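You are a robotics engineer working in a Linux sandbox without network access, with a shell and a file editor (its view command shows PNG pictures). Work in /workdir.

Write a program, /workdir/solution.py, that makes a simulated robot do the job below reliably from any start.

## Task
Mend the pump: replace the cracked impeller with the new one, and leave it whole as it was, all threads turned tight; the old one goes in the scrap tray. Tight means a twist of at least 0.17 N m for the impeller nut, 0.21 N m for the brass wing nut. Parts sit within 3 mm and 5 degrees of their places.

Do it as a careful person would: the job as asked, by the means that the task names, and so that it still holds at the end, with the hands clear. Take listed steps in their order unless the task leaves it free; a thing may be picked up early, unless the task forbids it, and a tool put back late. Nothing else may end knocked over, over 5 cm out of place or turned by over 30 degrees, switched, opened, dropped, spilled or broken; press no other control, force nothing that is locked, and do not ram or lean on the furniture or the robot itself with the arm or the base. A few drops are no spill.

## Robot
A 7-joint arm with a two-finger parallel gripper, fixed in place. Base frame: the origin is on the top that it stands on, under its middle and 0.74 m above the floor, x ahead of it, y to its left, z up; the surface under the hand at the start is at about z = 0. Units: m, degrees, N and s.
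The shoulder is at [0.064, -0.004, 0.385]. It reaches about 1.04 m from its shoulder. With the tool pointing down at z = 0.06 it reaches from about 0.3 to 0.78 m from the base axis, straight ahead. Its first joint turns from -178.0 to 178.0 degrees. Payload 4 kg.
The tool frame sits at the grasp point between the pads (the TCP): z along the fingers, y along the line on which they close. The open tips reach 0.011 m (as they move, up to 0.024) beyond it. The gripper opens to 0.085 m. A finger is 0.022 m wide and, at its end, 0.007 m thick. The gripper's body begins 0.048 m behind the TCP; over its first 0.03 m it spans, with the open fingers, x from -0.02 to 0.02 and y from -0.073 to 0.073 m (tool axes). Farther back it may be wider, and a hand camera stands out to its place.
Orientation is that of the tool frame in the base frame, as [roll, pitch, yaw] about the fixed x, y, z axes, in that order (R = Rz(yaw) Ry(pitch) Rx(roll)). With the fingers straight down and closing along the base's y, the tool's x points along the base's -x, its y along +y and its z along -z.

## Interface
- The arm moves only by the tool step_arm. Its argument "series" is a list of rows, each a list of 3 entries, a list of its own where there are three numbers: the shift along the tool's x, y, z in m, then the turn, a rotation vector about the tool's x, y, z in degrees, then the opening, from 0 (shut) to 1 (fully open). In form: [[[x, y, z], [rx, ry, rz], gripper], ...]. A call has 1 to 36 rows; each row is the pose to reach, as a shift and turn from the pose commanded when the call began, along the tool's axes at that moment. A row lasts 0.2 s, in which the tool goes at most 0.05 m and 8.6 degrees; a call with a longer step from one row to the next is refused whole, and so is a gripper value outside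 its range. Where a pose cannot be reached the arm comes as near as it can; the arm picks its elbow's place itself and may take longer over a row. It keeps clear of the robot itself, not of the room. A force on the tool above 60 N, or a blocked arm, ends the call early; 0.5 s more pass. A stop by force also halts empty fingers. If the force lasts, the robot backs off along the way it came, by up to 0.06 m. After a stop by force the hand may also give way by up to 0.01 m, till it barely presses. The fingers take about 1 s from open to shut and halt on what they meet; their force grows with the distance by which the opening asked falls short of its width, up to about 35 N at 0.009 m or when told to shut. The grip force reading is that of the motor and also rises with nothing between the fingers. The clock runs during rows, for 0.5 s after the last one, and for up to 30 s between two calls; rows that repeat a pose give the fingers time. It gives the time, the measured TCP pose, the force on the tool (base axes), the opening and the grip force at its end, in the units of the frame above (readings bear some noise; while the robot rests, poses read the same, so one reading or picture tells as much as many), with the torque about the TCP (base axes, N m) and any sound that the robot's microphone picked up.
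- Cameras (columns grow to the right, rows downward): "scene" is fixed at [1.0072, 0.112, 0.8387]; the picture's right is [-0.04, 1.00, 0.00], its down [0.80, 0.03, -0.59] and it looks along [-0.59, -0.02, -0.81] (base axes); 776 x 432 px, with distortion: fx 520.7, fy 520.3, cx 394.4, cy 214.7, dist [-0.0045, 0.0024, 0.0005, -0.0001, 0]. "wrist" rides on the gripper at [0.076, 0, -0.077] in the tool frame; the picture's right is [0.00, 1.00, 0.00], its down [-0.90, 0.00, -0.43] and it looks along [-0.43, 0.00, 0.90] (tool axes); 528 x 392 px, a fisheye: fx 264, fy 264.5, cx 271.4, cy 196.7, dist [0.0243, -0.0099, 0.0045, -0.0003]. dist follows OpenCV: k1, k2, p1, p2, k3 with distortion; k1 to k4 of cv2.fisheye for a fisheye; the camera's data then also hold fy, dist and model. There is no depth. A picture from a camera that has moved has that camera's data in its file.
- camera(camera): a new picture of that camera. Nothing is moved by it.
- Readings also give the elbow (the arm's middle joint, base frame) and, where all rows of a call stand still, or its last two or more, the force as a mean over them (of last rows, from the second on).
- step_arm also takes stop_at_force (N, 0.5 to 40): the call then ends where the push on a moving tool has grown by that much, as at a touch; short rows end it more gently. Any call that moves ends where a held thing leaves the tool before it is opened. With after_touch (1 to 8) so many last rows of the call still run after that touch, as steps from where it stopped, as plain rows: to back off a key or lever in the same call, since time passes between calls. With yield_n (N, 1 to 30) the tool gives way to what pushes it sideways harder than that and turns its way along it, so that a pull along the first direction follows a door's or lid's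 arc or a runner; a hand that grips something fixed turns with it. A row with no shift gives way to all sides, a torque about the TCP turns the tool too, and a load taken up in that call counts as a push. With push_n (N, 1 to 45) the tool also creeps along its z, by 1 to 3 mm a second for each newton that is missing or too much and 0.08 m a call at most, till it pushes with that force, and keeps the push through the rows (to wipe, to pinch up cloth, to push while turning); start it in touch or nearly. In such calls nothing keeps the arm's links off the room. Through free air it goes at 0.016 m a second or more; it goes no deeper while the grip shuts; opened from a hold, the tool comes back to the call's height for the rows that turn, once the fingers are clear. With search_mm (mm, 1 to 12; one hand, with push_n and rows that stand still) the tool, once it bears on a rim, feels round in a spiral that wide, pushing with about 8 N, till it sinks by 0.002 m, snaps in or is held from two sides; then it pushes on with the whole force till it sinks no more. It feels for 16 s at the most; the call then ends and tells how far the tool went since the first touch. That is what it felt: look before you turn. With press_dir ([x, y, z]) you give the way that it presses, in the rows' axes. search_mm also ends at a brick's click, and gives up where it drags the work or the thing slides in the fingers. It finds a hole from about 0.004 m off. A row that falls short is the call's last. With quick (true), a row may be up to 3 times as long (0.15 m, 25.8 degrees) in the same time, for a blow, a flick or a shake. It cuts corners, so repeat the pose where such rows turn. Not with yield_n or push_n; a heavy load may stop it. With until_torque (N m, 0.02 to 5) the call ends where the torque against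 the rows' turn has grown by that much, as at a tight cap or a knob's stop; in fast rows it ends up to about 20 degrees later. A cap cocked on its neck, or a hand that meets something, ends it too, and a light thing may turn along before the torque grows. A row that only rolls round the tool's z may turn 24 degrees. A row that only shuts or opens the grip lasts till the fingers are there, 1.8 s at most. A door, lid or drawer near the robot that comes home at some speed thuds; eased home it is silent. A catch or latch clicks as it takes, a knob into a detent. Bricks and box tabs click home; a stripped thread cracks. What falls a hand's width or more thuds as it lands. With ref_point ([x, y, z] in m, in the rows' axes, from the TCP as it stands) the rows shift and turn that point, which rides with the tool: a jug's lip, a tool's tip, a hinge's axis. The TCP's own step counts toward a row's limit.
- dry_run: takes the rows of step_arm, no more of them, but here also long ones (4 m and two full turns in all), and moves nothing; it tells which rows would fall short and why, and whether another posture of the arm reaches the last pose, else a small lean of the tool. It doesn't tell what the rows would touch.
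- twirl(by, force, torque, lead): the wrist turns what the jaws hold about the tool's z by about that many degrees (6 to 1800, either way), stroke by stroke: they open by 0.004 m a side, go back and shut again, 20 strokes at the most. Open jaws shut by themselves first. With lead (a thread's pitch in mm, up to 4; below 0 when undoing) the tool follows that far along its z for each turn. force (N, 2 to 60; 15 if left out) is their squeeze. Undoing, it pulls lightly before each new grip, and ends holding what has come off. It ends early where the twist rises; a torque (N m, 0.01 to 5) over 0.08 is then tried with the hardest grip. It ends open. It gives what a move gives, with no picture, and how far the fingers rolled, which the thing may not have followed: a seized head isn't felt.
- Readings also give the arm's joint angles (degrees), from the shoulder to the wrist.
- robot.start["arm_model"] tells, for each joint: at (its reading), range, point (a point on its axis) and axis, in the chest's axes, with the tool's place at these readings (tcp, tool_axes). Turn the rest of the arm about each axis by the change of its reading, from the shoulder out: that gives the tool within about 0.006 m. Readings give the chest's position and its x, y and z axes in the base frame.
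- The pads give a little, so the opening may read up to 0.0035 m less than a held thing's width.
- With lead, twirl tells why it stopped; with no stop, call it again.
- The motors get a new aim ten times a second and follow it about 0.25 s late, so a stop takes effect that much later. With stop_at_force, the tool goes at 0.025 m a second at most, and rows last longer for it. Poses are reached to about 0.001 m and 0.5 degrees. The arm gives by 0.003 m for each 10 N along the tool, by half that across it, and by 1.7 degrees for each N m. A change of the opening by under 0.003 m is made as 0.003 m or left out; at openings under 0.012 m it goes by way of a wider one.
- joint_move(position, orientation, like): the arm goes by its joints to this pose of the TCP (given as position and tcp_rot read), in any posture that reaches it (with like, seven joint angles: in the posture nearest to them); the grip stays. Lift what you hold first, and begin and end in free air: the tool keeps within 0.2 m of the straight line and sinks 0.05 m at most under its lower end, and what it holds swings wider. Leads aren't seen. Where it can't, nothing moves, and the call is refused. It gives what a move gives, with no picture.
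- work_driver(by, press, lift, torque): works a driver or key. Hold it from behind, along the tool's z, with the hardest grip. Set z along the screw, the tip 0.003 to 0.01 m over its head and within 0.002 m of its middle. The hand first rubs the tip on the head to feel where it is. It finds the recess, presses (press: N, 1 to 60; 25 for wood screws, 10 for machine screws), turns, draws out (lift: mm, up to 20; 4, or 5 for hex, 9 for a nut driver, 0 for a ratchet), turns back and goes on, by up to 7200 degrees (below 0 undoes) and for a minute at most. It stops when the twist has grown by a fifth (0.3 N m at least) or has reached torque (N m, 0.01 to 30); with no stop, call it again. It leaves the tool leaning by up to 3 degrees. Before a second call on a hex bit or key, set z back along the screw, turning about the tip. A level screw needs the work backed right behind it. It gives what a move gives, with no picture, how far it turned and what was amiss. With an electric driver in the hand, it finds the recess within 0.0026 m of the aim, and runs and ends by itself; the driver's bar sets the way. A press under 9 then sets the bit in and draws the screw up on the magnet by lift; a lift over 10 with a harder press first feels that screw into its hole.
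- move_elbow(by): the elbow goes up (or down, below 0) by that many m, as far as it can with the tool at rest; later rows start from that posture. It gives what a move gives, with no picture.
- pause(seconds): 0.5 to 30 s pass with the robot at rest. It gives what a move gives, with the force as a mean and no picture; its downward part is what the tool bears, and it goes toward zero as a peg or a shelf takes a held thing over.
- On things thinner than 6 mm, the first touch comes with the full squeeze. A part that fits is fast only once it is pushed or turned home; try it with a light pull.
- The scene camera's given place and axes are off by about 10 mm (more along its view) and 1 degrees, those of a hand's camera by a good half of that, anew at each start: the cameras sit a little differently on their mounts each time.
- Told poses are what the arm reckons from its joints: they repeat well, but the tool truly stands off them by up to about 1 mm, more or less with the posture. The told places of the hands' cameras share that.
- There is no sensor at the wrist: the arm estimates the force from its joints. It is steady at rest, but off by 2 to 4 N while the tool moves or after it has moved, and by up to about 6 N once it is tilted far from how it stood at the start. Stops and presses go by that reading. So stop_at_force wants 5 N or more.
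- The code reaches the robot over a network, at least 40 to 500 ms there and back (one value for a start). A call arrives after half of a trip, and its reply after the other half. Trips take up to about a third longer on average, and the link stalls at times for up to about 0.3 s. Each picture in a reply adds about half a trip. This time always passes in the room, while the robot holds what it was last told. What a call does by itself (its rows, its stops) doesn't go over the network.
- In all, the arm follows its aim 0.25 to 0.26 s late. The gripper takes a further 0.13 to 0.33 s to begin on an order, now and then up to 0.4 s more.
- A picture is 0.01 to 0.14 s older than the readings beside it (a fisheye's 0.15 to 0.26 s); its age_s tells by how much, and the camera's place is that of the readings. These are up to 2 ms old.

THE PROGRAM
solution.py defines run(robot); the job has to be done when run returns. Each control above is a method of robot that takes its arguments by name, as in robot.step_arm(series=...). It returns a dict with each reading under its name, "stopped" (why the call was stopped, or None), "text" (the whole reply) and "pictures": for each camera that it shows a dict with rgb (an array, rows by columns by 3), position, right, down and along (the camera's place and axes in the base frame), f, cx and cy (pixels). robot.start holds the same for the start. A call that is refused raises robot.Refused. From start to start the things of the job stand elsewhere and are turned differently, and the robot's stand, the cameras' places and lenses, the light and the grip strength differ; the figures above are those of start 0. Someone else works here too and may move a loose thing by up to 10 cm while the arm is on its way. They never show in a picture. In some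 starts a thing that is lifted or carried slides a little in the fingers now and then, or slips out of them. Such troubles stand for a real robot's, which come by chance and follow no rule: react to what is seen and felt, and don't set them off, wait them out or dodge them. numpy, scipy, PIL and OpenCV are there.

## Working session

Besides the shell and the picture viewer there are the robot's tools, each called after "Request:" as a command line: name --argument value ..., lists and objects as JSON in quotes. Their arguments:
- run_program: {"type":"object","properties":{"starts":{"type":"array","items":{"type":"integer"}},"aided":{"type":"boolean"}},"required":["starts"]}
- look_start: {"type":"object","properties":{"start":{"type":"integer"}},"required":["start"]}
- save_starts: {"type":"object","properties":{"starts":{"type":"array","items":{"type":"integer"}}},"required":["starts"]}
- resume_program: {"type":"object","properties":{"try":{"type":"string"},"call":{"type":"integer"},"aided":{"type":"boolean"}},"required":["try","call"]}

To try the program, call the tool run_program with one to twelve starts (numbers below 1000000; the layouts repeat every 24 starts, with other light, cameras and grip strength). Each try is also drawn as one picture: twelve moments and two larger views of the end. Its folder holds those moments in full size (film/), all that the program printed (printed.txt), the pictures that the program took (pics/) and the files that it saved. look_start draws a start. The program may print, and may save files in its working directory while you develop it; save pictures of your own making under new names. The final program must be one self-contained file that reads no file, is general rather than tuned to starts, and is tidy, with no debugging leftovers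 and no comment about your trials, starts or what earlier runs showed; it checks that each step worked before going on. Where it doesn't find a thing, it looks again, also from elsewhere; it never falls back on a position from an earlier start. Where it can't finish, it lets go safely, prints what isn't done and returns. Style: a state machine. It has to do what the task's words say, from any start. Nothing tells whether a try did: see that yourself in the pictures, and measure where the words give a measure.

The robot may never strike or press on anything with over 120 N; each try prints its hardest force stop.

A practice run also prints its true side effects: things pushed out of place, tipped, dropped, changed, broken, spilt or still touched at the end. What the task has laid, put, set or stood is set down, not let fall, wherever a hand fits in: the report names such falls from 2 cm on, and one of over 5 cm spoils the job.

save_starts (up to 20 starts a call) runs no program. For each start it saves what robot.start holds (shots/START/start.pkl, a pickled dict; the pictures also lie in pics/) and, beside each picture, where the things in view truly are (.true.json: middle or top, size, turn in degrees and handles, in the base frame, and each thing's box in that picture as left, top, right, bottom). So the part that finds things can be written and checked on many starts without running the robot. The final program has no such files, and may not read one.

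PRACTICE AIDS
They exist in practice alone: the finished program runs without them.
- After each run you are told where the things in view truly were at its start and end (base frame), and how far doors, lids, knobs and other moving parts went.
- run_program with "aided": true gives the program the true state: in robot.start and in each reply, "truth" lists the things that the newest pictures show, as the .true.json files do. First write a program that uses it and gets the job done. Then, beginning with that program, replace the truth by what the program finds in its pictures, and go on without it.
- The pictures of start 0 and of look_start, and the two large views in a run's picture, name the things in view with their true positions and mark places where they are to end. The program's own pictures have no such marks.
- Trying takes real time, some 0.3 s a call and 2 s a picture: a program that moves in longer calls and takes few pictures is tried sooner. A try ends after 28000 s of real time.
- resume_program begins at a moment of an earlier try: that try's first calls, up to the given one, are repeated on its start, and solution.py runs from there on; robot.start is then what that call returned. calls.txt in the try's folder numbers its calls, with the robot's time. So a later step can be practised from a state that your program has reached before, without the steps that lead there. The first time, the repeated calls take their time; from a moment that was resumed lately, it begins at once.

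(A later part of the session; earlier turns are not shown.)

Request:
run_program --starts '[171,186,187,188,189,190,191,174,175,177]' --aided true

```text
start 171: the program ran to its end; ended at 2111 s after 785 calls; force stops 0; side effects: pump housing on the floor; picture: runs/039_start171/film.png
truly, at the start (base frame, m): impeller middle [0.507, -0.059, 0.013], turned 67.0 degrees; pump housing middle [0.551, 0.142, 0.104], turned 45.0 degrees; impeller nut middle [0.539, 0.154, 0.116], turned 45.0 degrees; brass wing nut middle [0.495, 0.11, 0.12], turned 45.0 degrees; brass wing nut middle [0.583, 0.198, 0.12], turned 45.0 degrees; scrap tray inside top [0.712, 0.334, 0.004], turned 41.0 degrees; pump motor middle [0.533, 0.16, 0.061], turned 45.0 degrees; drain pump leaflet middle [0.402, 0.426, 0.133], turned 48.0 degrees
truly, at the end (base frame, m): impeller middle [0.539, 0.154, 0.096], turned 104.0 degrees; impeller nut middle [0.539, 0.154, 0.116], turned -162.0 degrees; brass wing nut middle [0.388, 0.017, 0.01], turned 91.0 degrees; brass wing nut middle [0.689, 0.164, 0.01], turned -166.0 degrees; cracked impeller middle [0.714, 0.335, 0.017], turned -123.0 degrees; scrap tray inside top [0.712, 0.334, 0.004], turned 41.0 degrees; scrap tray middle [0.712, 0.334, 0.016], turned 41.0 degrees; drain pump leaflet middle [0.402, 0.426, 0.133], turned 48.0 degrees; pump motor middle [0.533, 0.16, 0.061], turned 45.0 degrees
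Not done: build the housing, build the wing nut, build the wing nut

start 186: the program ran to its end; ended at 1617 s after 571 calls; force stops 0; side effects: none; picture: runs/039_start186/film.png
truly, at the start (base frame, m): impeller middle [0.393, 0.028, 0.013], turned 122.0 degrees; pump housing middle [0.551, 0.142, 0.104], turned 45.0 degrees; impeller nut middle [0.539, 0.154, 0.116], turned 45.0 degrees; brass wing nut middle [0.495, 0.11, 0.12], turned 45.0 degrees; brass wing nut middle [0.583, 0.198, 0.12], turned 45.0 degrees; scrap tray inside top [0.712, 0.334, 0.004], turned 41.0 degrees; drain pump leaflet middle [0.292, 0.357, 0.133], turned 56.0 degrees; pump motor middle [0.533, 0.16, 0.061], turned 45.0 degrees
truly, at the end (base frame, m): pump housing middle [0.551, 0.143, 0.104], turned 45.0 degrees; impeller nut middle [0.538, 0.154, 0.116], turned -170.0 degrees; brass wing nut middle [0.494, 0.111, 0.12], turned 113.0 degrees; brass wing nut middle [0.582, 0.198, 0.12], turned -69.0 degrees; cracked impeller middle [0.713, 0.336, 0.017], turned 57.0 degrees; scrap tray inside top [0.712, 0.334, 0.004], turned 41.0 degrees; pump motor middle [0.533, 0.16, 0.061], turned 45.0 degrees; drain pump leaflet middle [0.292, 0.357, 0.133], turned 56.0 degrees; scrap tray middle [0.712, 0.334, 0.016], turned 41.0 degrees
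The pump is mended and tight; the cracked impeller is in the scrap tray.

start 187: the program ran to its end; ended at 1028 s after 329 calls; force stops 0; side effects: pump cracked was dropped, not set down; picture: runs/039_start187/film.png
truly, at the start (base frame, m): impeller middle [0.413, -0.061, 0.013], turned -143.0 degrees; pump housing middle [0.551, 0.142, 0.104], turned 45.0 degrees; impeller nut middle [0.539, 0.154, 0.116], turned 45.0 degrees; brass wing nut middle [0.495, 0.11, 0.12], turned 45.0 degrees; brass wing nut middle [0.583, 0.198, 0.12], turned 45.0 degrees; scrap tray inside top [0.712, 0.334, 0.004], turned 41.0 degrees
truly, at the end (base frame, m): impeller middle [0.413, -0.061, 0.013], turned -143.0 degrees; pump housing middle [0.536, -0.081, 0.026], turned 59.0 degrees; impeller nut middle [0.55, 0.304, 0.008], turned 106.0 degrees; brass wing nut middle [0.725, 0.095, 0.01], turned -112.0 degrees; brass wing nut middle [0.688, 0.163, 0.01], turned -165.0 degrees; cracked impeller middle [0.751, 0.354, 0.021], turned 169.0 degrees; scrap tray inside top [0.716, 0.336, 0.004], turned 40.0 degrees; scrap tray middle [0.716, 0.336, 0.016], turned 40.0 degrees; pump motor middle [0.533, 0.16, 0.061], turned 45.0 degrees
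Not done: scrap the cracked impeller, build the new impeller, build the impeller nut, build the housing, build the wing nut, build the wing nut

start 188: the program ran to its end; ended at 1974 s after 774 calls; force stops 0; side effects: pump housing on the floor; picture: runs/039_start188/film.png
truly, at the start (base frame, m): impeller middle [0.093, 0.363, 0.013], turned -89.0 degrees; pump housing middle [0.268, 0.425, 0.104], turned 45.0 degrees; impeller nut middle [0.256, 0.437, 0.116], turned 45.0 degrees; brass wing nut middle [0.212, 0.393, 0.12], turned 45.0 degrees; brass wing nut middle [0.3, 0.481, 0.12], turned 45.0 degrees; scrap tray inside top [0.429, 0.617, 0.004], turned 41.0 degrees; pump motor middle [0.25, 0.443, 0.061], turned 45.0 degrees
truly, at the end (base frame, m): impeller middle [0.256, 0.437, 0.096], turned 44.0 degrees; pump housing middle [1.355, 0.117, -0.714], turned -48.0 degrees; impeller nut middle [0.256, 0.437, 0.116], turned 160.0 degrees; brass wing nut middle [0.273, 0.247, 0.01], turned 80.0 degrees; brass wing nut middle [0.41, 0.459, 0.01], turned -120.0 degrees; cracked impeller middle [0.427, 0.618, 0.017], turned -91.0 degrees; scrap tray inside top [0.429, 0.617, 0.004], turned 41.0 degrees; pump motor middle [0.25, 0.443, 0.061], turned 45.0 degrees
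Not done: build the housing, build the wing nut, build the wing nut

start 189: the program ran to its end; ended at 1962 s after 746 calls; force stops 0; side effects: none; picture: runs/039_start189/film.png
truly, at the start (base frame, m): impeller middle [0.355, 0.134, 0.013], turned 30.0 degrees; pump housing middle [0.48, 0.213, 0.104], turned 45.0 degrees; impeller nut middle [0.468, 0.225, 0.116], turned 45.0 degrees; brass wing nut middle [0.424, 0.181, 0.12], turned 45.0 degrees; brass wing nut middle [0.512, 0.269, 0.12], turned 45.0 degrees; scrap tray inside top [0.641, 0.405, 0.004], turned 41.0 degrees; pump motor middle [0.462, 0.231, 0.061], turned 45.0 degrees
truly, at the end (base frame, m): pump housing middle [0.48, 0.212, 0.104], turned 44.0 degrees; impeller nut middle [0.468, 0.225, 0.116], turned 179.0 degrees; brass wing nut middle [0.424, 0.182, 0.12], turned 118.0 degrees; brass wing nut middle [0.512, 0.268, 0.12], turned -65.0 degrees; cracked impeller middle [0.642, 0.405, 0.017], turned 65.0 degrees; scrap tray inside top [0.641, 0.405, 0.004], turned 41.0 degrees; pump motor middle [0.462, 0.231, 0.061], turned 44.0 degrees; scrap tray middle [0.641, 0.405, 0.016], turned 41.0 degrees; drain pump leaflet middle [0.291, 0.526, 0.133], turned 33.0 degrees
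The pump is mended and tight; the cracked impeller is in the scrap tray.

start 190: the program ran to its end; ended at 2560 s after 891 calls; force stops 0; side effects: none; picture: runs/039_start190/film.png
truly, at the start (base frame, m): impeller middle [0.31, 0.087, 0.013], turned -79.0 degrees; pump housing middle [0.48, 0.213, 0.104], turned 45.0 degrees; impeller nut middle [0.468, 0.225, 0.116], turned 45.0 degrees; brass wing nut middle [0.424, 0.181, 0.12], turned 45.0 degrees; brass wing nut middle [0.512, 0.269, 0.12], turned 45.0 degrees; scrap tray inside top [0.641, 0.405, 0.004], turned 41.0 degrees; drain pump leaflet middle [0.234, 0.371, 0.133], turned 61.0 degrees; pump motor middle [0.462, 0.231, 0.061], turned 45.0 degrees
truly, at the end (base frame, m): pump housing middle [0.481, 0.214, 0.104], turned 45.0 degrees; impeller nut middle [0.468, 0.225, 0.116], turned -83.0 degrees; brass wing nut middle [0.424, 0.182, 0.12], turned 109.0 degrees; brass wing nut middle [0.512, 0.269, 0.12], turned -60.0 degrees; cracked impeller middle [0.642, 0.406, 0.017], turned -175.0 degrees; scrap tray inside top [0.641, 0.405, 0.004], turned 41.0 degrees; pump motor middle [0.463, 0.231, 0.061], turned 45.0 degrees; drain pump leaflet middle [0.234, 0.371, 0.133], turned 61.0 degrees; scrap tray middle [0.641, 0.405, 0.016], turned 41.0 degrees
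The pump is mended and tight; the cracked impeller is in the scrap tray.

start 191: the program ran to its end; ended at 1876 s after 676 calls; force stops 0; side effects: none; picture: runs/039_start191/film.png
truly, at the start (base frame, m): impeller middle [0.292, 0.323, 0.013], turned 9.0 degrees; pump housing middle [0.289, 0.49, 0.104], turned 90.0 degrees; impeller nut middle [0.272, 0.49, 0.116], turned 90.0 degrees; brass wing nut middle [0.272, 0.428, 0.12], turned 90.0 degrees; brass wing nut middle [0.272, 0.552, 0.12], turned 90.0 degrees; scrap tray inside top [0.267, 0.74, 0.004], turned 86.0 degrees; pump motor middle [0.264, 0.49, 0.061], turned 90.0 degrees
truly, at the end (base frame, m): pump housing middle [0.29, 0.491, 0.104], turned 90.0 degrees; impeller nut middle [0.272, 0.49, 0.116], turned 43.0 degrees; brass wing nut middle [0.272, 0.428, 0.12], turned 166.0 degrees; brass wing nut middle [0.273, 0.552, 0.12], turned 168.0 degrees; cracked impeller middle [0.269, 0.746, 0.017], turned 104.0 degrees; scrap tray inside top [0.267, 0.74, 0.004], turned 86.0 degrees; pump motor middle [0.264, 0.49, 0.061], turned 90.0 degrees; scrap tray middle [0.267, 0.74, 0.016], turned 86.0 degrees; drain pump leaflet middle [-0.048, 0.575, 0.133], turned 88.0 degrees
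The pump is mended and tight; the cracked impeller is in the scrap tray.

start 174: the program ran to its end; ended at 2559 s after 913 calls; force stops 0; side effects: none; picture: runs/039_start174/film.png
truly, at the start (base frame, m): impeller middle [0.455, -0.136, 0.013], turned 37.0 degrees; pump housing middle [0.551, 0.142, 0.104], turned 45.0 degrees; impeller nut middle [0.539, 0.154, 0.116], turned 45.0 degrees; brass wing nut middle [0.495, 0.11, 0.12], turned 45.0 degrees; brass wing nut middle [0.583, 0.198, 0.12], turned 45.0 degrees; scrap tray inside top [0.712, 0.334, 0.004], turned 41.0 degrees; drain pump leaflet middle [0.316, 0.376, 0.133], turned 44.0 degrees
truly, at the end (base frame, m): pump housing middle [0.536, 0.166, 0.104], turned 44.0 degrees; impeller nut middle [0.523, 0.179, 0.116], turned -166.0 degrees; brass wing nut middle [0.479, 0.136, 0.12], turned 110.0 degrees; brass wing nut middle [0.568, 0.222, 0.12], turned -71.0 degrees; cracked impeller middle [0.714, 0.334, 0.017], turned 57.0 degrees; scrap tray inside top [0.712, 0.334, 0.004], turned 41.0 degrees; pump motor middle [0.518, 0.185, 0.061], turned 44.0 degrees; drain pump leaflet middle [0.316, 0.376, 0.133], turned 44.0 degrees; scrap tray middle [0.712, 0.334, 0.016], turned 41.0 degrees
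The pump is mended and tight; the cracked impeller is in the scrap tray.

start 175: the program ran to its end; ended at 1852 s after 739 calls; force stops 0; side effects: none; picture: runs/039_start175/film.png
truly, at the start (base frame, m): impeller middle [0.428, -0.069, 0.013], turned -74.0 degrees; pump housing middle [0.551, 0.142, 0.104], turned 45.0 degrees; impeller nut middle [0.539, 0.154, 0.116], turned 45.0 degrees; brass wing nut middle [0.495, 0.11, 0.12], turned 45.0 degrees; brass wing nut middle [0.583, 0.198, 0.12], turned 45.0 degrees; scrap tray inside top [0.712, 0.334, 0.004], turned 41.0 degrees; drain pump leaflet middle [0.358, 0.353, 0.133], turned 64.0 degrees; pump motor middle [0.533, 0.16, 0.061], turned 45.0 degrees
truly, at the end (base frame, m): pump housing middle [0.552, 0.142, 0.104], turned 45.0 degrees; impeller nut middle [0.539, 0.154, 0.116], turned -41.0 degrees; brass wing nut middle [0.495, 0.11, 0.12], turned -74.0 degrees; brass wing nut middle [0.66, 0.38, 0.007], turned 15.0 degrees; cracked impeller middle [0.714, 0.335, 0.017], turned 117.0 degrees; scrap tray inside top [0.712, 0.334, 0.004], turned 41.0 degrees; scrap tray middle [0.712, 0.334, 0.016], turned 41.0 degrees; drain pump leaflet middle [0.358, 0.353, 0.133], turned 64.0 degrees; pump motor middle [0.533, 0.16, 0.061], turned 45.0 degrees
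Not done: build the wing nut

start 177: the program ran to its end; ended at 2076 s after 743 calls; force stops 0; side effects: none; picture: runs/039_start177/film.png
truly, at the start (base frame, m): impeller middle [0.416, 0.327, 0.013], turned -69.0 degrees; pump housing middle [0.289, 0.39, 0.104], turned 90.0 degrees; brass wing nut middle [0.272, 0.328, 0.12], turned 90.0 degrees; brass wing nut middle [0.272, 0.452, 0.12], turned 90.0 degrees; scrap tray inside top [0.293, 0.549, 0.004], turned -3.0 degrees; drain pump leaflet middle [-0.026, 0.465, 0.133], turned 94.0 degrees; pump motor middle [0.264, 0.39, 0.061], turned 90.0 degrees
truly, at the end (base frame, m): pump housing middle [0.29, 0.39, 0.104], turned 90.0 degrees; impeller nut middle [0.273, 0.39, 0.116], turned 117.0 degrees; brass wing nut middle [0.272, 0.328, 0.12], turned -31.0 degrees; brass wing nut middle [0.273, 0.452, 0.12], turned -19.0 degrees; cracked impeller middle [0.295, 0.549, 0.017], turned 100.0 degrees; scrap tray inside top [0.295, 0.552, 0.004], turned 0.0 degrees; pump motor middle [0.265, 0.39, 0.061], turned 90.0 degrees; scrap tray middle [0.295, 0.552, 0.016], turned 0.0 degrees; drain pump leaflet middle [-0.026, 0.465, 0.133], turned 94.0 degrees
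The pump is mended and tight; the cracked impeller is in the scrap tray.
```

```bash
cd /workdir && cp /tmp/final_038.py solution.py
```

```text
(no output)
```

```bash
cd /workdir && cmp solution.py /tmp/final_038.py && echo same && wc -l solution.py && for s in 187 175 171 188; do echo "=== $s"; python3 dev/brief.py runs/039_start$s | tail -40; done
```

```text
same
1625 solution.py
=== 187
start187 | 
  DROP wing nut 0.0619 #13:t90 #17:t90 SHOVE #21:t90 SHOVE #25:t90 R0>60/29 . | | 
  DROP housing 0.0551 #43:t180 #45:t180 R-45>90/21 . | 
  DROP cracked impeller 0.0899 #65:t141 #67:t141 !the fingers cannot get at the cracked impeller 928.8 #69:t141 #71:t141 !the fingers cannot get at the cracked impeller 947.4 #73:t141 #75:t141 !the fingers cannot get at the cracked impeller 965.9 #77:t141 #79:t141 !the fingers cannot get at the cracked impeller 984.6 #81:t141 #83:t141 !the fingers cannot get at the cracked impeller 1003.1 #85:t141 #87:t141 !the fingers cannot get at the cracked impeller 1021.5
=== 175
start175 | | 
  DROP wing nut 0.0619 . | 
  DROP housing 0.0313 #27:t31/z104 #29:t31/z104 R-30>0/44 . | 
  DROP nut 0.0231 #41:t90 #43:t90 R15>-45/24 . | 
  DROP cracked impeller 0.0194 #55:t138/z93 #57:t138/z93 R-30>60/56 . | 
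  DROP new impeller 0.0726 . | 
  DROP housing 0.0665 #95:t180 #97:t180 R-45>90/25 . !the housing does not go on 1330.4 . | 
  DROP wing nut 0.0829 . R-30>-30/31 . | 
  DROP wing nut 0.062 #137:t122 #139:t122 !the fingers cannot get at the wing nut 1769.8 #141:t122 #143:t122 !the fingers cannot get at the wing nut 1785.1 #145:t122 #147:t122 !the fingers cannot get at the wing nut 1800.6 #149:t122 #151:t122 !the fingers cannot get at the wing nut 1816.3 #153:t122 #155:t122 !the fingers cannot get at the wing nut 1831.7 #157:t122 #159:t122 !the fingers cannot get at the wing nut 1847.1
=== 171
start171 | 
  DROP wing nut 0.0618 #13:t90 #15:t90 R-15>0/19 #17:t90 R0>60/29 !the move ended early: the held thing left the tool 265.2 #19:t122 #21:t122 R0>-30/31 #23:t90 R0>60/29 . | | 
  DROP housing 0.0319 #37:t34/z104 #39:t34/z104 R0>-30/44 . | 
  DROP cracked impeller 0.0384 #55:t53/z107 #57:t54/z108 R30>-15/56 . | 
  DROP housing 0.0765 #85:t159 #87:t159 R0>60/25 #91:t159 R0>60/25 !the fingers missed the housing 1370.5 #95:t180 #97:t180 R-45>90/21 !the move ended early: the held thing left the tool 1432.7 !the housing is nowhere to be seen 1546.0 !the housing is nowhere to be seen 1674.0 !the housing is nowhere to be seen 1780.6 !the housing is nowhere to be seen 1890.6 !the housing is nowhere to be seen 1994.9 !the housing is nowhere to be seen 2106.0
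=== 188
start188 | 
  DROP wing nut 0.0617 #13:t122 #15:t122 SHOVE #17:t122 R-30>60/31 . | | 
  DROP housing 0.0798 #33:t13 #35:t13 R15>0/44 . | 
  DROP cracked impeller 0.0578 #53:t141 #55:t141 R0>0/56 #57:t141 R-30>60/56 . | 
  DROP new impeller 0.0965 . R-15>-15/23 . | 
  DROP nut 0.071 . R-15>-15/24 . !the move ended early: the held thing left the tool 1206.5 . | 
  DROP housing 0.0753 !the housing is nowhere to be seen 1528.2 !the housing is nowhere to be seen 1619.3 !the housing is nowhere to be seen 1704.0 !the housing is nowhere to be seen 1793.8 !the housing is nowhere to be seen 1881.8 !the housing is nowhere to be seen 1970.1
```

```bash
cd /workdir && ls dev runs | head -100; cat dev/stage.py; cat dev/build.sh
```

```text
dev:
10_head.py
15_shapes.py
20_hand.py
30_sight.py
35_room.py
40_job.py
aided.py
base.py
brief.py
build.sh
cal.pk
check.py
chroma.py
dbg.py
dims.py
dimsfit.py
drops.py
e1.py
e2.py
e3.py
ed.py
final_038.txt
fit.pk
hand.py
moved.py
moved2.py
off.py
rebuild.py
sheet.py
stage.py
t_aside.py
t_bare.py
t_cal.py
t_fell.py
t_find.py
t_imp.py
t_map.py
t_mc.py
t_n.py
t_near.py
t_plan.py
t_pump.py
t_re.py
t_right.py
t_s.py
t_shove.py
t_stuck.py
t_top.py
t_twist.py
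t_w.py

runs:
003_start0
004_start0
005_start0
006_start0
007_start0
008_start0
009_start0
010_start0
011_start0
012_start0
013_start0
014_start0
015_start0
016_start0
017_start0
018_start0
019_start1
020_start16
020_start17
020_start2
020_start3
020_start4
020_start5
020_start8
020_start9
021_start10
021_start12
021_start14
021_start16
021_start17
021_start20
021_start22
021_start4
021_start5
021_start6
021_start8
021_start9
022_start100
022_start101
022_start102
022_start103
022_start105
022_start106
022_start107
022_start109
022_start110
022_start111


# ---- practice only: lets go of the load on the way, to rehearse the recovery
MOST_TROUBLES = 34
_carry, _done, _RNG = Job.carry, set(), []
def _staged(self, place, heading):
    if not _RNG: _RNG.append(np.random.default_rng(int(self.robot.start['pictures']['wrist']['rgb'].sum())))
    rng, hand, (part, pose, lift) = _RNG[0], self.hand, self.load
    key = len(self.steps)
    if key in _done or lift.pitch or lift.release: return _carry(self, place, heading)
    _done.add(key)
    if rng.random() > 0.6 and part.kind is not HOUSING: return _carry(self, place, heading)
    z = OVER_PUMP_Z + depth_below(part_balls(part.kind, pose), np.array([0.0])).max()
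    hand.rise(z, 0.01)
    pump, here, there = self.eye.pump.place, hand.aim, at(place, z)
    line = np.linspace(here, there, 40)
    want = rng.uniform(0.015, 0.075 + part.kind.radius)
    k = np.argmin(np.abs(apart(line, pump) - want))
    poses = hand.path(hand.commanded(), line[min(k + 3, 39)], hand.heading, 0, 0.012, 7.5)
    poses = poses[:1] * max(0, 4 - len(poses)) + poses
    poses[-3:] = [p._replace(opening=lift.opening) for p in poses[-3:]]
    log('STAGED', part.kind.name, 'at r', apart(line[k], pump))
    hand.follow(poses)
    raise Trouble('staged drop %d' % key)
Job.carry = _staged
_run = run
def run(robot):
    import builtins
    global print
    print = lambda *a, **k: builtins.print(*a, **k) if k or not str(a[0]).startswith('Trouble in') else None
    _run(robot)
#!/bin/bash
# build.sh dev [extra files] | final
cd /workdir/dev
if [ "$1" = final ]; then cat 10_head.py 15_shapes.py 20_hand.py 30_sight.py 35_room.py 40_job.py | grep -v '# DEV$' > ../solution.py
else shift; cat 10_head.py dbg.py 15_shapes.py 20_hand.py 30_sight.py 35_room.py 40_job.py "$@" > ../solution.py; fi
python3 -m py_compile ../solution.py && wc -l ../solution.py
```

```bash
cd /workdir && cat dev/10_head.py dev/15_shapes.py
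```

```text
"""Mends the drain pump: strips it, swaps the impeller, builds it up again and tightens it.

Lengths are in metres and angles in degrees, in the robot's base frame. A part's own frame has
its origin in the middle of its foot; the pump's x runs along its studs.
"""
import copy
import itertools
from collections import namedtuple
from contextlib import contextmanager, suppress

import cv2
import numpy as np
from scipy import ndimage
from scipy.spatial import ConvexHull
from scipy.spatial.transform import Rotation

FULL_OPEN = 0.085
SHOULDER_Z = 0.385
WRIST_LENGTH = 0.31
ARM_NEAR, ARM_FAR = 0.25, 0.715     # span from shoulder to wrist that the arm is asked for
TOOL_NEAR = 0.22                    # the tool comes down to the bench no nearer to the base than this
WRIST_TURN, WRIST_LIMIT = 135, 165  # how far the wrist turns from the middle of its range, as a rule and at most
OVER_PUMP_Z = 0.142                 # what is carried stays above this
TRAVEL_Z = 0.21                     # the empty hand clears the pump at this height
HIGH_Z = 0.32                       # and at this one all that stands on the bench
POSTURE_Z = 0.38                    # here the arm may change its posture
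UP = np.array([0, 0, 1.0])


class Trouble(Exception):
    """A step did not go as it should."""


def wrap(angle, period=360.0):
    return (angle + period / 2) % period - period / 2


def unit(heading):
    return np.array([np.cos(np.radians(heading)), np.sin(np.radians(heading))])


def bearing_of(vector):
    return np.degrees(np.arctan2(vector[1], vector[0]))


def at(xy, z):
    return np.array([xy[0], xy[1], z], float)


def apart(one, other):
    """The distance between places, as seen from above."""
    return np.linalg.norm(one[..., :2] - other[..., :2], axis=-1)


# ---------------------------------------------------------------- the things

Pose = namedtuple("Pose", "rot place")
Piece = namedtuple("Piece", "solids colour side_up", defaults=[None])
Kind = namedtuple("Kind", "name shape pieces radius height period rests handling", defaults=[None])
# The plain grip of a standing part: the TCP's height over its foot, the gap that the fingers read, their opening on
# the way in, and the headings (turn + n * period) that suit. Below the tilt `topples` the part falls on its foot.
Handling = namedtuple("Handling", "height gap opening turn period topples holds thread")
Hold = namedtuple("Hold", "middle directions width")
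# A nut's foot is at the height `start` when it catches. It is run down by the turn `play` and then tightened to
# `twist` (N m), which leaves a margin over what counts as tight.
Thread = namedtuple("Thread", "pitch start opening play twist")


def spin(axes, angles):
    return Rotation.from_euler(axes, angles, degrees=True).as_matrix()


def upright(xy, z, yaw):
    return Pose(spin("z", yaw), at(xy, z))


def put(points, pose):
    return np.asarray(points) @ pose.rot.T + pose.place


def yaw_of(pose):
    return bearing_of(pose.rot[:, 0])


def tilt_of(pose):
    return np.degrees(np.arccos(np.clip(pose.rot[2, 2], -1, 1)))


def drum(radius, low, high, x=0.0, y=0.0, sides=40):
    """The corners of an upright round bar; this and the other shapes are given in millimetres."""
    ring = unit(np.arange(sides) * 360 / sides).T * radius + [x, y]
    return np.vstack([np.column_stack([ring, np.full(sides, z)]) for z in (low, high)]) / 1000


def pipe(radius, start, end, x, z):
    return drum(radius, start, end, x, z, 20)[:, [0, 2, 1]]


def plate(corners, thickness):
    return np.array([[x, y, z] for x, z in corners for y in (-thickness / 2, thickness / 2)]) / 1000


def face(radius, z, colour, side_up):
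    return Piece([drum(radius, z, z)[:40]], colour, side_up)


def hold(middle, directions, width):
    return Hold(np.array(middle) / 1000, np.array(directions, float), width / 1000)


def box(x, y, width, depth, height):
    return plate([(x + dx * width / 2, z) for dx in (-1, 1) for z in (0, height)], depth) + [0, y / 1000, 0]


WING_PLATE = np.array([(5, 1), (12, 5), (15.7, 11.5), (15.4, 17.8), (12.2, 19.8), (8.4, 17.5)])
WING_SHAPE = [drum(7.8, 0, 10, sides=20), plate(WING_PLATE, 3.4), plate(WING_PLATE * [-1, 1], 3.4)]
MOTOR_SHAPE = [drum(56, 0, 20), drum(48, 0, 75), drum(51, 68.5, 78), pipe(7, 40, 71.5, 0, 10),
               np.vstack([drum(11, 68.5, 78, x, sides=20) for x in (-62, 62)])]
HOUSING_SHAPE = [drum(47, 0, 29), drum(22, 0, 52), pipe(12.3, -20, -81.5, 16, 14.5),
                 drum(10.6, 0, 32, -62, sides=20), drum(10.6, 0, 32, 62, sides=20),
                 plate([(-60, 0), (60, 0), (60, 25.5), (-60, 25.5)], 14.4)]
IMPELLER_SHAPE = [drum(28, 0, 3), drum(11, 0, 25, sides=20), np.vstack([drum(24, 0, 7), drum(11, 0, 17)])]
NUT_SHAPE = [drum(12, 3, 15), drum(7.5, 0, 15, sides=20)]
TRAY_SHAPE = [np.vstack([drum(10, 0, 32, x, y, 12) for x in (-59, 59) for y in (-43, 43)])]
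TRAY_RIM = [box(x, 0, 6, 110, 32) for x in (-67, 67)] + [box(0, y, 140, 6, 32) for y in (-52, 52)]
PINS = [drum(3, 78, 121, x, sides=12) for x in (-62, 62)] + [drum(7.5, 78, 124, sides=12)]
STUDS = np.array([[-0.062, 0, 0.110], [0.062, 0, 0.110]])
FLANGE_Z, LID_Z, TRAY_FLOOR = 0.078, 0.107, 0.004
CLOSED_SHAPE = MOTOR_SHAPE + [solid + FLANGE_Z * UP for solid in HOUSING_SHAPE]

ROUND_Z = [at(unit(angle), 0) for angle in np.arange(0, 180, 7.5)]
ROUND_Y = np.array(ROUND_Z)[:, [0, 2, 1]]
WING_HANDLING = Handling(0.0345, 0.0036, 0.042, 0, 180, 35,
                         [hold((0, 0, 14.5), [(1, 0, 0)], 31), hold((0, 0, 16), [(0, 1, 0)], 3.6),
                          hold((0, 0, 3), [(0, 1, 0)], 15.6), hold((0, 0, 9.5), [(0, 0, 1)], 19)],
                         Thread(0.001, 0.116, 0.042, 2040, 0.28))
NUT_HANDLING = Handling(0.0275, 0.0236, 0.05, 0, 15, 31,
                        [hold((0, 0, 9), ROUND_Z, 24), hold((0, 0, 7.5), [(0, 0, 1)], 15)],
                        Thread(0.00125, 0.116, 0.034, 2250, 0.2))
HOUSING_HANDLING = Handling(0.057, 0.0422, 0.072, 0, 15, 50,
                            [hold((0, 0, 44), ROUND_Z, 44), hold((16, -68, 14.5), ROUND_Y, 24.6)]
                            + [hold((x, 0, 16), [(0, 1, 0)], 21.2) for x in (-62, 62)], None)
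IMPELLER_HANDLING = Handling(0.040, 0.0218, 0.05, 30, 60, 61,
                             [hold((0, 0, 22), ROUND_Z, 23), hold((0, 0, 1.5), ROUND_Z, 56)], None)

# The ways in which a thing can lie: turned about its own z, then tipped about x.
STANDING = [(0, 0)]
IMPELLER_BORES = [face(6.5, 25, "hole", 1), face(6.0, 0, "hole", -1)]
MOTOR = Kind("motor", MOTOR_SHAPE, [Piece(MOTOR_SHAPE, "dark")], 0.056, 0.078, 360, STANDING)
CLOSED = Kind("closed pump", CLOSED_SHAPE, [Piece(CLOSED_SHAPE, "dark")], 0.056, 0.13, 360, STANDING)
PUMP = CLOSED._replace(pieces=CLOSED.pieces + [Piece([s + stud for s in WING_SHAPE for stud in STUDS], "brass")])
TRAY = Kind("scrap tray", TRAY_RIM, [Piece(TRAY_SHAPE, "red")], 0.06, 0.032, 180, STANDING)
WING = Kind("wing nut", WING_SHAPE, [Piece(WING_SHAPE, "brass")], 0.01, 0.02, 180,
            STANDING + [(22, 90), (-22, 90), (0, 122), (0, 180)], WING_HANDLING)
HOUSING = Kind("housing", HOUSING_SHAPE, [Piece(HOUSING_SHAPE, "dark")], 0.047, 0.052, 360,
               STANDING + [(0, 180), (-17, 159), (39, 144)] + [(turn, 90) for turn in (-144, -60, 48, 144)],
               HOUSING_HANDLING)
NUT = Kind("impeller nut", NUT_SHAPE, [face(12, 15, "grey", 1), face(12, 3, "grey", -1), Piece(NUT_SHAPE, "grey", 0),
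                                       face(4.2, 15, "hole", 1), face(4.6, 0, "hole", -1)],
           0.012, 0.015, 15, STANDING + [(0, 90), (0, 180)], NUT_HANDLING)
NEW = Kind("new impeller", IMPELLER_SHAPE, [Piece(IMPELLER_SHAPE, "grey")] + IMPELLER_BORES, 0.028, 0.025, 60,
           STANDING + [(0, 141), (0, 180)], IMPELLER_HANDLING)
OLD = NEW._replace(name="cracked impeller", pieces=[Piece(IMPELLER_SHAPE, "brass")] + IMPELLER_BORES)


class Thing:
    """A thing of the job: its seat in the pump's frame, whether it is on it, and where it was last known to be."""

    def __init__(self, kind, seat=None, fitted=False):
        self.kind, self.seat, self.fitted = kind, seat, fitted
        self.pose = None

    def solids(self):
        return [] if self.pose is None else [put(solid, self.pose) for solid in self.kind.shape]

    def middle(self):
        return put(self.kind.height / 2 * UP, self.pose)
```

```bash
cd /workdir && cat dev/35_room.py
```

```text
# ---------------------------------------------------------------- room to move

MAP_RADIUS, MAP_CELL = 0.45, 0.01
PARKING_RADIUS = 0.21
PUMP_LEEWAY = 0.043                 # how far the pump may be slid from where it stood
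PUMP_SLIDES, PUSH_GIVE = (0.012, 0.025, 0.04), 0.01     # lengths of such a slide, and how far the arm gives in it
GRASP_PITCHES, RELEASE_PITCHES = np.arange(-45, 61, 15), np.arange(-60, 91, 15)

# A way to take hold of a part, and the pitch at which it is set down again.
Lift = namedtuple("Lift", "place heading pitch opening gap release")
Push = namedtuple("Push", "start end heading pitch")
Load = namedtuple("Load", "part pose lift")       # what the hand holds, with its pose in the tool's frame


def tip_depth(opening):
    """How far the fingertips reach beyond the TCP."""
    return np.sqrt(0.0571 ** 2 - (opening / 2 - 0.005) ** 2) - 0.0331


def hand_balls(opening):
    """The hand and the wrist as balls (x, y, z, radius) in the tool's frame."""
    half, tip = opening / 2, tip_depth(opening)
    side = [(x, half + y, tip, 0) for x in (-0.011, 0.011) for y in (0, 0.007)]
    side += [(x, half + 0.0035, tip - z, 0.0035) for x in (-0.0075, 0, 0.0075) for z in (0.0035, 0.011, 0.02, 0.03)]
    side += [(0, half + 0.011, tip - 0.03, 0.011), (0, half + 0.014, tip - 0.046, 0.014),
             (0, half / 2 + 0.036, -0.045, 0.016), (0, 0.05, -0.068, 0.023), (0.055, 0.03, -0.17, 0.03)]
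    body = [(0, 0, -0.07, 0.022), (0, 0, -0.1, 0.042), (0, 0, -0.135, 0.042), (0.083, 0, -0.09, 0.027),
            (-0.052, 0, -0.1, 0.02), (0, 0, -0.18, 0.05), (0, 0, -0.245, 0.05), (0, 0, -WRIST_LENGTH, 0.06)]
    return np.vstack([side, np.array(side) * [1, -1, 1, 1], body])


def part_balls(kind, pose):
    points = put(np.vstack([solid[::max(1, len(solid) // 24)] for solid in kind.shape]), pose)
    return np.column_stack([points, np.zeros(len(points))])


def depth_below(balls, pitch):
    """How far balls in the tool's frame reach below the TCP at this pitch."""
    pitch = np.radians(pitch)[..., None]
    return (balls[..., 2] * np.cos(pitch) - balls[..., 0] * np.sin(pitch) + balls[..., 3]).max(axis=-1)


def carried(balls, rots, places):
    return np.einsum("nij,bj->nbi", rots, balls[:, :3]) + places[:, None]


def distance(points, solids):
    """How far these points lie outside all the convex solids, at the least."""
    flat, nearest = points.reshape(-1, 3).T.copy(), np.ones(points.size // 3)
    for solid in solids:
        gap = np.maximum(solid.min(axis=0)[:, None] - flat, flat - solid.max(axis=0)[:, None]).max(axis=0)
        near = gap < np.minimum(nearest, 0.08)
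        if near.any():
            faces = np.unique(ConvexHull(solid).equations.round(5), axis=0)
            gap[near] = np.maximum(gap[near], (faces[:, :3] @ flat[:, near] + faces[:, 3:]).max(axis=0))
        nearest = np.minimum(nearest, gap)
    return nearest.reshape(points.shape[:-1])


class Room:
    """A map of the bench round the pump, with the tall things on it that are no part of the job; plans grips."""

    def __init__(self, hand, centre, views):
        self.hand, self.centre = hand, centre
        self.cells = at_height(grid(centre, MAP_RADIUS, MAP_CELL), 0)
        patch, count = ndimage.label(self.covered(views))
        dark = ndimage.sum(self.share(views, "dark") > 0.5, patch, np.arange(count + 1))
        self.walls = ndimage.binary_fill_holes((dark[patch] > 15) & (patch > 0))
        self.shunned = np.zeros_like(self.walls)

    def share(self, views, colour):
        """For each cell, how much of that colour the views show there; not a number where none shows it."""
        clear = np.array([sample(view.clear, view.project(self.cells)) for view in views])
        shade = np.array([sample(view.shade[colour], view.project(self.cells)) for view in views])
        return np.where(clear.sum(axis=0) > 0.5, (clear * shade).sum(axis=0) / (clear.sum(axis=0) + 1e-6), np.nan)

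    def covered(self, views):
        return ndimage.binary_opening(self.share(views, "bench") < 0.4, np.ones((3, 3)))

    def shun(self, place):
        self.shunned |= apart(self.cells, place) < 0.04

    def distance_to(self, marked, points):
        """How far these points lie from the marked cells, as seen from above; below 0 among them."""
        if not marked.any():
            return np.ones(points.shape[:-1])
        signed = (ndimage.distance_transform_edt(~marked) - ndimage.distance_transform_edt(marked)) * MAP_CELL
        return sample(signed, (points[..., 1::-1] - self.cells[0, 0, 1::-1]) / MAP_CELL)

    def wall_distance(self, place):
        return self.distance_to(self.walls, place[None])[0]

    def clearance(self, balls, rots, places, solids, from_above=True):
        """The least gap round the hand in each of these poses, and as it comes straight down to them.

        The map shows more of a tall thing than stands there, so a pose that overlaps it a little is the last choice.
        """
        centres, radii = carried(balls, rots, places), balls[:, 3]
        if from_above:
            solids = [np.vstack([solid, solid - 0.2 * UP]) for solid in solids]
        walls = np.maximum(self.distance_to(self.walls, centres), centres[..., 2] - HIGH_Z + 0.03) - radii
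        return np.minimum(distance(centres, solids) - radii, np.maximum(walls, 0.004 + 0.07 * walls)).min(axis=1)

    def plain_lift(self, part, solids, suits=lambda heading: True, least=0.004):
        """The usual grip of a standing part, from the heading with the most room; None if there is none."""
        handling = part.kind.handling
        place = part.pose.place + handling.height * UP
        middle = self.hand.bearing(place)
        headings = self.hand.handy(place, yaw_of(part.pose) + handling.turn, handling.period)
        headings = [heading for heading in headings + handling.period * np.arange(-9, 10)
                    if abs(heading - middle) <= WRIST_TURN and suits(heading)]
        rots, places = tool_axes(headings, 0), np.tile(place, (len(headings), 1))
        room = self.clearance(hand_balls(handling.opening), rots, places, solids) * self.hand.at_ease(rots, places)
        best = np.argmax((room > least) + np.minimum(room, 0.025) - 5e-5 * np.abs(np.array(headings) - middle))
        return Lift(place, headings[best], 0, handling.opening, handling.gap, 0) if room[best] > least else None

    def righting_lift(self, part, solids):
        """The cost and the grip by which tipping the hand brings a part that lies anyhow nearest to standing."""
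        plans = [(np.inf, None)]
        for spot in part.kind.handling.holds:
            directions = spot.directions @ part.pose.rot.T
            slopes = np.abs(directions[:, 2])
            level = directions[slopes <= min(slopes.min() + 0.03, 0.45)]
            if len(level):
                plans += self.lifts_at(part, spot, level, solids)
        return min(plans, key=lambda plan: plan[0])

    def lifts_at(self, part, spot, directions, solids):
        """The best lifts by this hold, with their costs."""
        middle, gap = put(spot.middle, part.pose), spot.width * np.linalg.norm(directions[0, :2])
        tip, shut = tip_depth(gap), hand_balls(gap + 0.005)
        which, side, pitch, shift, depth = np.array(list(itertools.product(
            range(len(directions)), (-90, 90), GRASP_PITCHES, (-0.006, 0, 0.006), (0.005, 0.011)))).T
        across = directions[which.astype(int)]
        headings = self.hand.handy(middle, bearing_of(across.T) + side)
        rots = tool_axes(headings, pitch)
        places = middle - rots[..., 0] * shift[:, None] - rots[..., 2] * (tip - depth)[:, None]
        floor = max(np.vstack(part.solids())[:, 2].min(), 0)
        places[:, 2] = np.maximum(places[:, 2], floor + 0.001 + depth_below(hand_balls(gap), pitch))
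        touches = [np.einsum("nij,ni->nj", rots, middle + end * across * spot.width / 2 - places) for end in (-1, 1)]
        purchase = np.min([np.minimum(tip - touch[:, 2], 0.011 - np.abs(touch[:, 0])) for touch in touches], axis=0)
        keep = (purchase > 0.0003) & self.hand.at_ease(rots, places)
        keep &= np.abs(headings - self.hand.bearing(middle)) <= WRIST_LIMIT
        keep &= (np.abs(across[:, 2]) < 0.2) | (np.abs(pitch) <= 30)
        keep[keep] = (distance(carried(shut, rots[keep], places[keep]), part.solids()) > shut[:, 3] - 0.001).all(axis=1)
        if not keep.any():
            return
        rots, places, headings, pitch, purchase = (x[keep] for x in (rots, places, headings, pitch, purchase))
        costs = self.release_costs(part, rots, places, hand_balls(gap + 0.022))
        cost = costs.min(axis=1) + 0.25 * np.abs(pitch) - 4000 * np.minimum(purchase, 0.005)
        closing = np.minimum(*(self.clearance(hand_balls(gap + spare), rots, places, solids) for spare in (0, 0.01)))
        for spare in (0.022, 0.01):
            hand = hand_balls(gap + spare)
            room = np.minimum(closing, self.clearance(hand, rots, places, solids))
            free = (room > 0.001) & (self.clearance(hand, rots, places, part.solids()) > 0.001)
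            total = np.where(free, cost - 4000 * np.minimum(room, 0.012) - 2000 * spare, np.inf)
            k = np.argmin(total)
            yield total[k], Lift(places[k], headings[k], pitch[k], gap + spare, gap, RELEASE_PITCHES[costs[k].argmin()])

    @staticmethod
    def release_costs(part, rots, places, hand):
        """For each grip and each pitch: how badly the part would lie, and how far it would tip or fall to get there."""
        balls = part_balls(part.kind, part.pose)
        held = np.einsum("nij,nbi->nbj", rots, balls[:, :3] - places[:, None])
        held, axis = np.concatenate([held, 0 * held[..., :1]], axis=-1), part.pose.rot[:, 2] @ rots
        lying = np.array([tip for _, tip in part.kind.rests[1:]])
        costs = []
        for pitch in RELEASE_PITCHES:
            tilt = np.degrees(np.arccos(np.clip(axis @ tool_axes(0, pitch)[2], -1, 1)))
            rest = lying[np.abs(tilt[:, None] - lying).argmin(axis=1)] * (tilt > part.kind.handling.topples)
            fall = np.maximum(depth_below(hand, pitch) + 0.002 - depth_below(held, pitch), 0)
            costs.append(60 * (rest > 0) + 0.6 * rest + 0.8 * np.abs(tilt - rest) + 0.25 * abs(pitch)
                         + 2500 * fall + 1000 * (fall > 0.012))
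        return np.column_stack(costs)

    def shove(self, part, solids):
        """How the shut fingers best push a part out into the open; None if they cannot."""
        hand, corners, middle = hand_balls(0), np.vstack(part.solids()), part.middle()
        way, turn, pitch, run_up, length = np.array(list(itertools.product(
            range(0, 360, 10), range(0, 360, 30), (-30, -15, 0, 15, 30, 45, 60), (0.02, 0.05), (0.025, 0.05, 0.08)))).T
        ways, headings = at_height(unit(way).T, 0), self.hand.handy(middle, way + turn)
        rots = tool_axes(headings, pitch)
        toes = rots[..., 2] * tip_depth(0) - rots[..., 0] * 0.011 * np.sign(pitch)[:, None]
        behind = ((middle - corners) @ ways.T).max(axis=0) + run_up
        starts = middle - toes - ways * behind[:, None]
        starts[:, 2] = max(corners[:, 2].min(), 0) + 0.003 + depth_below(hand, pitch)
        ends, goals = starts + ways * (run_up + length - 0.008)[:, None], middle + ways * length[:, None]
        trail = np.linspace(middle, goals, 7)
        space = np.min([distance(trail, solids), self.distance_to(self.walls, trail),
                        self.hand.reach(trail) - TOOL_NEAR], axis=0)
        keep = (space.min(axis=0) > np.minimum(space[0], part.kind.radius) - 0.001) & (space[-1] > space[0] + 0.003)
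        keep &= self.hand.at_ease(rots, starts) & self.hand.at_ease(rots, ends)
        keep &= np.abs(headings - self.hand.bearing(middle)) <= WRIST_LIMIT
        keep &= apart(goals, self.centre) < max(PARKING_RADIUS, apart(middle, self.centre))
        room = np.where(keep, 0.008, -1)
        for places, things in ((starts, solids + part.solids()), (ends, solids)):
            room[keep] = np.minimum(room[keep], self.clearance(hand, rots[keep], places[keep], things))
            keep = room > -0.001
        for places in np.linspace(starts, ends, 8)[1:-1]:
            room[keep] = np.minimum(room[keep], self.clearance(hand, rots[keep], places[keep], solids, False))
        cost = 0.2 * run_up + 1e-4 * np.abs(pitch) + 0.01 * (turn % 90 > 0)
        k = np.argmax((room > -0.001) + space[-1] + 8 * room - cost)
        return Push(starts[k], ends[k], headings[k], pitch[k]) if room[k] > -0.001 else None

    def pump_shove(self, pump, part, solids, others):
        """How the shut fingers best push the pump's foot away from a part and clear of others; None if they cannot."""
        hand, away = hand_balls(0), bearing_of(pump.place - part.middle())
        swerve, pitch, length = np.array(list(itertools.product(range(-90, 91, 10), (30, 45, 60), PUMP_SLIDES))).T
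        ways, headings = at_height(unit(away + swerve).T, 0), self.hand.handy(pump.place, away + swerve)
        rots, goals = tool_axes(headings, pitch), pump.place + ways * length[:, None]
        ahead = tip_depth(0) * np.sin(np.radians(pitch)) + 0.011 * np.cos(np.radians(pitch))
        touches = pump.place - ways * (MOTOR.radius + ahead)[:, None]
        touches[:, 2] = 0.002 + depth_below(hand, pitch)
        starts, ends = touches - 0.015 * ways, touches + ways * (length + PUSH_GIVE)[:, None]
        room = np.min([self.clearance(hand, rots, starts, solids), self.clearance(hand, rots, ends, others),
                       self.clearance(hand[hand[:, 2] < 0], rots, touches, solids, False) + 0.003,
                       np.minimum(distance(goals, others), self.distance_to(self.walls, goals)) - 0.075], axis=0)
        keep = (room > 0.002) & self.hand.at_ease(rots, starts) & self.hand.at_ease(rots, ends)
        keep &= np.abs(headings - self.hand.bearing(pump.place)) <= WRIST_LIMIT
        keep &= apart(goals, self.centre) < max(PUMP_LEEWAY, apart(pump.place, self.centre))
        k = np.argmax(keep + apart(goals, part.middle()) + np.minimum(room, 0.01))
        return Push(starts[k], ends[k], headings[k], pitch[k]) if keep[k] else None

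    def parking(self, load, views, solids, pump):
        """The TCP's place and heading when the load stands on bare bench near the pump; None if there is no room."""
        part, pitch = part_balls(load.part.kind, load.pose), load.lift.release
        hand, covered = hand_balls(load.lift.opening), self.covered(views) | self.walls | self.shunned
        spots = self.cells[::2, ::2].reshape(-1, 3)
        spots = spots[(apart(spots, pump) < PARKING_RADIUS) & (np.abs(self.hand.reach(spots) - 0.5) < 0.18)]
        spots = spots[np.minimum(distance(spots, solids), self.distance_to(covered, spots)) > load.part.kind.radius]
        if not len(spots):
            return None
        turns = np.arange(-120, 121, 30)
        spots, turns = np.repeat(spots, len(turns), axis=0), np.tile(turns, len(spots))
        headings = bearing_of((spots[:, :2] - self.hand.shoulder).T) + turns
        rots = tool_axes(headings, pitch)
        places = spots - rots @ put(load.part.kind.height / 2 * UP, load.pose)
        places[:, 2] = max(depth_below(part, pitch), depth_below(hand_balls(load.lift.gap), pitch) + 0.001)
        footprint = carried(part, rots, places) * [1, 1, 0]
        space = np.minimum(distance(footprint + 0.005 * UP, solids), self.distance_to(covered, footprint)).min(axis=1)
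        room = self.clearance(hand, rots, places, solids)
        score = np.minimum(space, 0.05) + 2 * np.minimum(room, 0.025) - 0.1 * apart(spots, self.hand.pos)
        score -= 2e-5 * np.abs(turns)
        score[(space < 0.008) | (room < 0.004) | ~self.hand.at_ease(rots, places)] = -np.inf
        possible = np.flatnonzero(np.isfinite(score))
        if not len(possible):
            return None

        def worth(k):
            """The part is laid so that the next grip can take it, or right it if it will not stand yet."""
            laid = Thing(load.part.kind)
            laid.pose = Pose(rots[k] @ load.pose.rot, places[k] + rots[k] @ load.pose.place)
            if tilt_of(laid.pose) > laid.kind.handling.topples:
                return score[k] - 0.001 * min(self.righting_lift(laid, solids)[0], 500)
            laid.pose = upright(spots[k], 0, yaw_of(laid.pose))
            return score[k] - (self.plain_lift(laid, solids, least=0.01) is None)

        choices = [np.argmax(np.where(turns == turn, score - 0.3 * np.abs(apart(spots, pump) - ring), -np.inf))
                   for turn in np.unique(turns) for ring in (0.15, 0.2)]
        best = max(choices + list(possible[::len(possible) // 24 + 1]), key=worth)
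        return places[best], headings[best]
```

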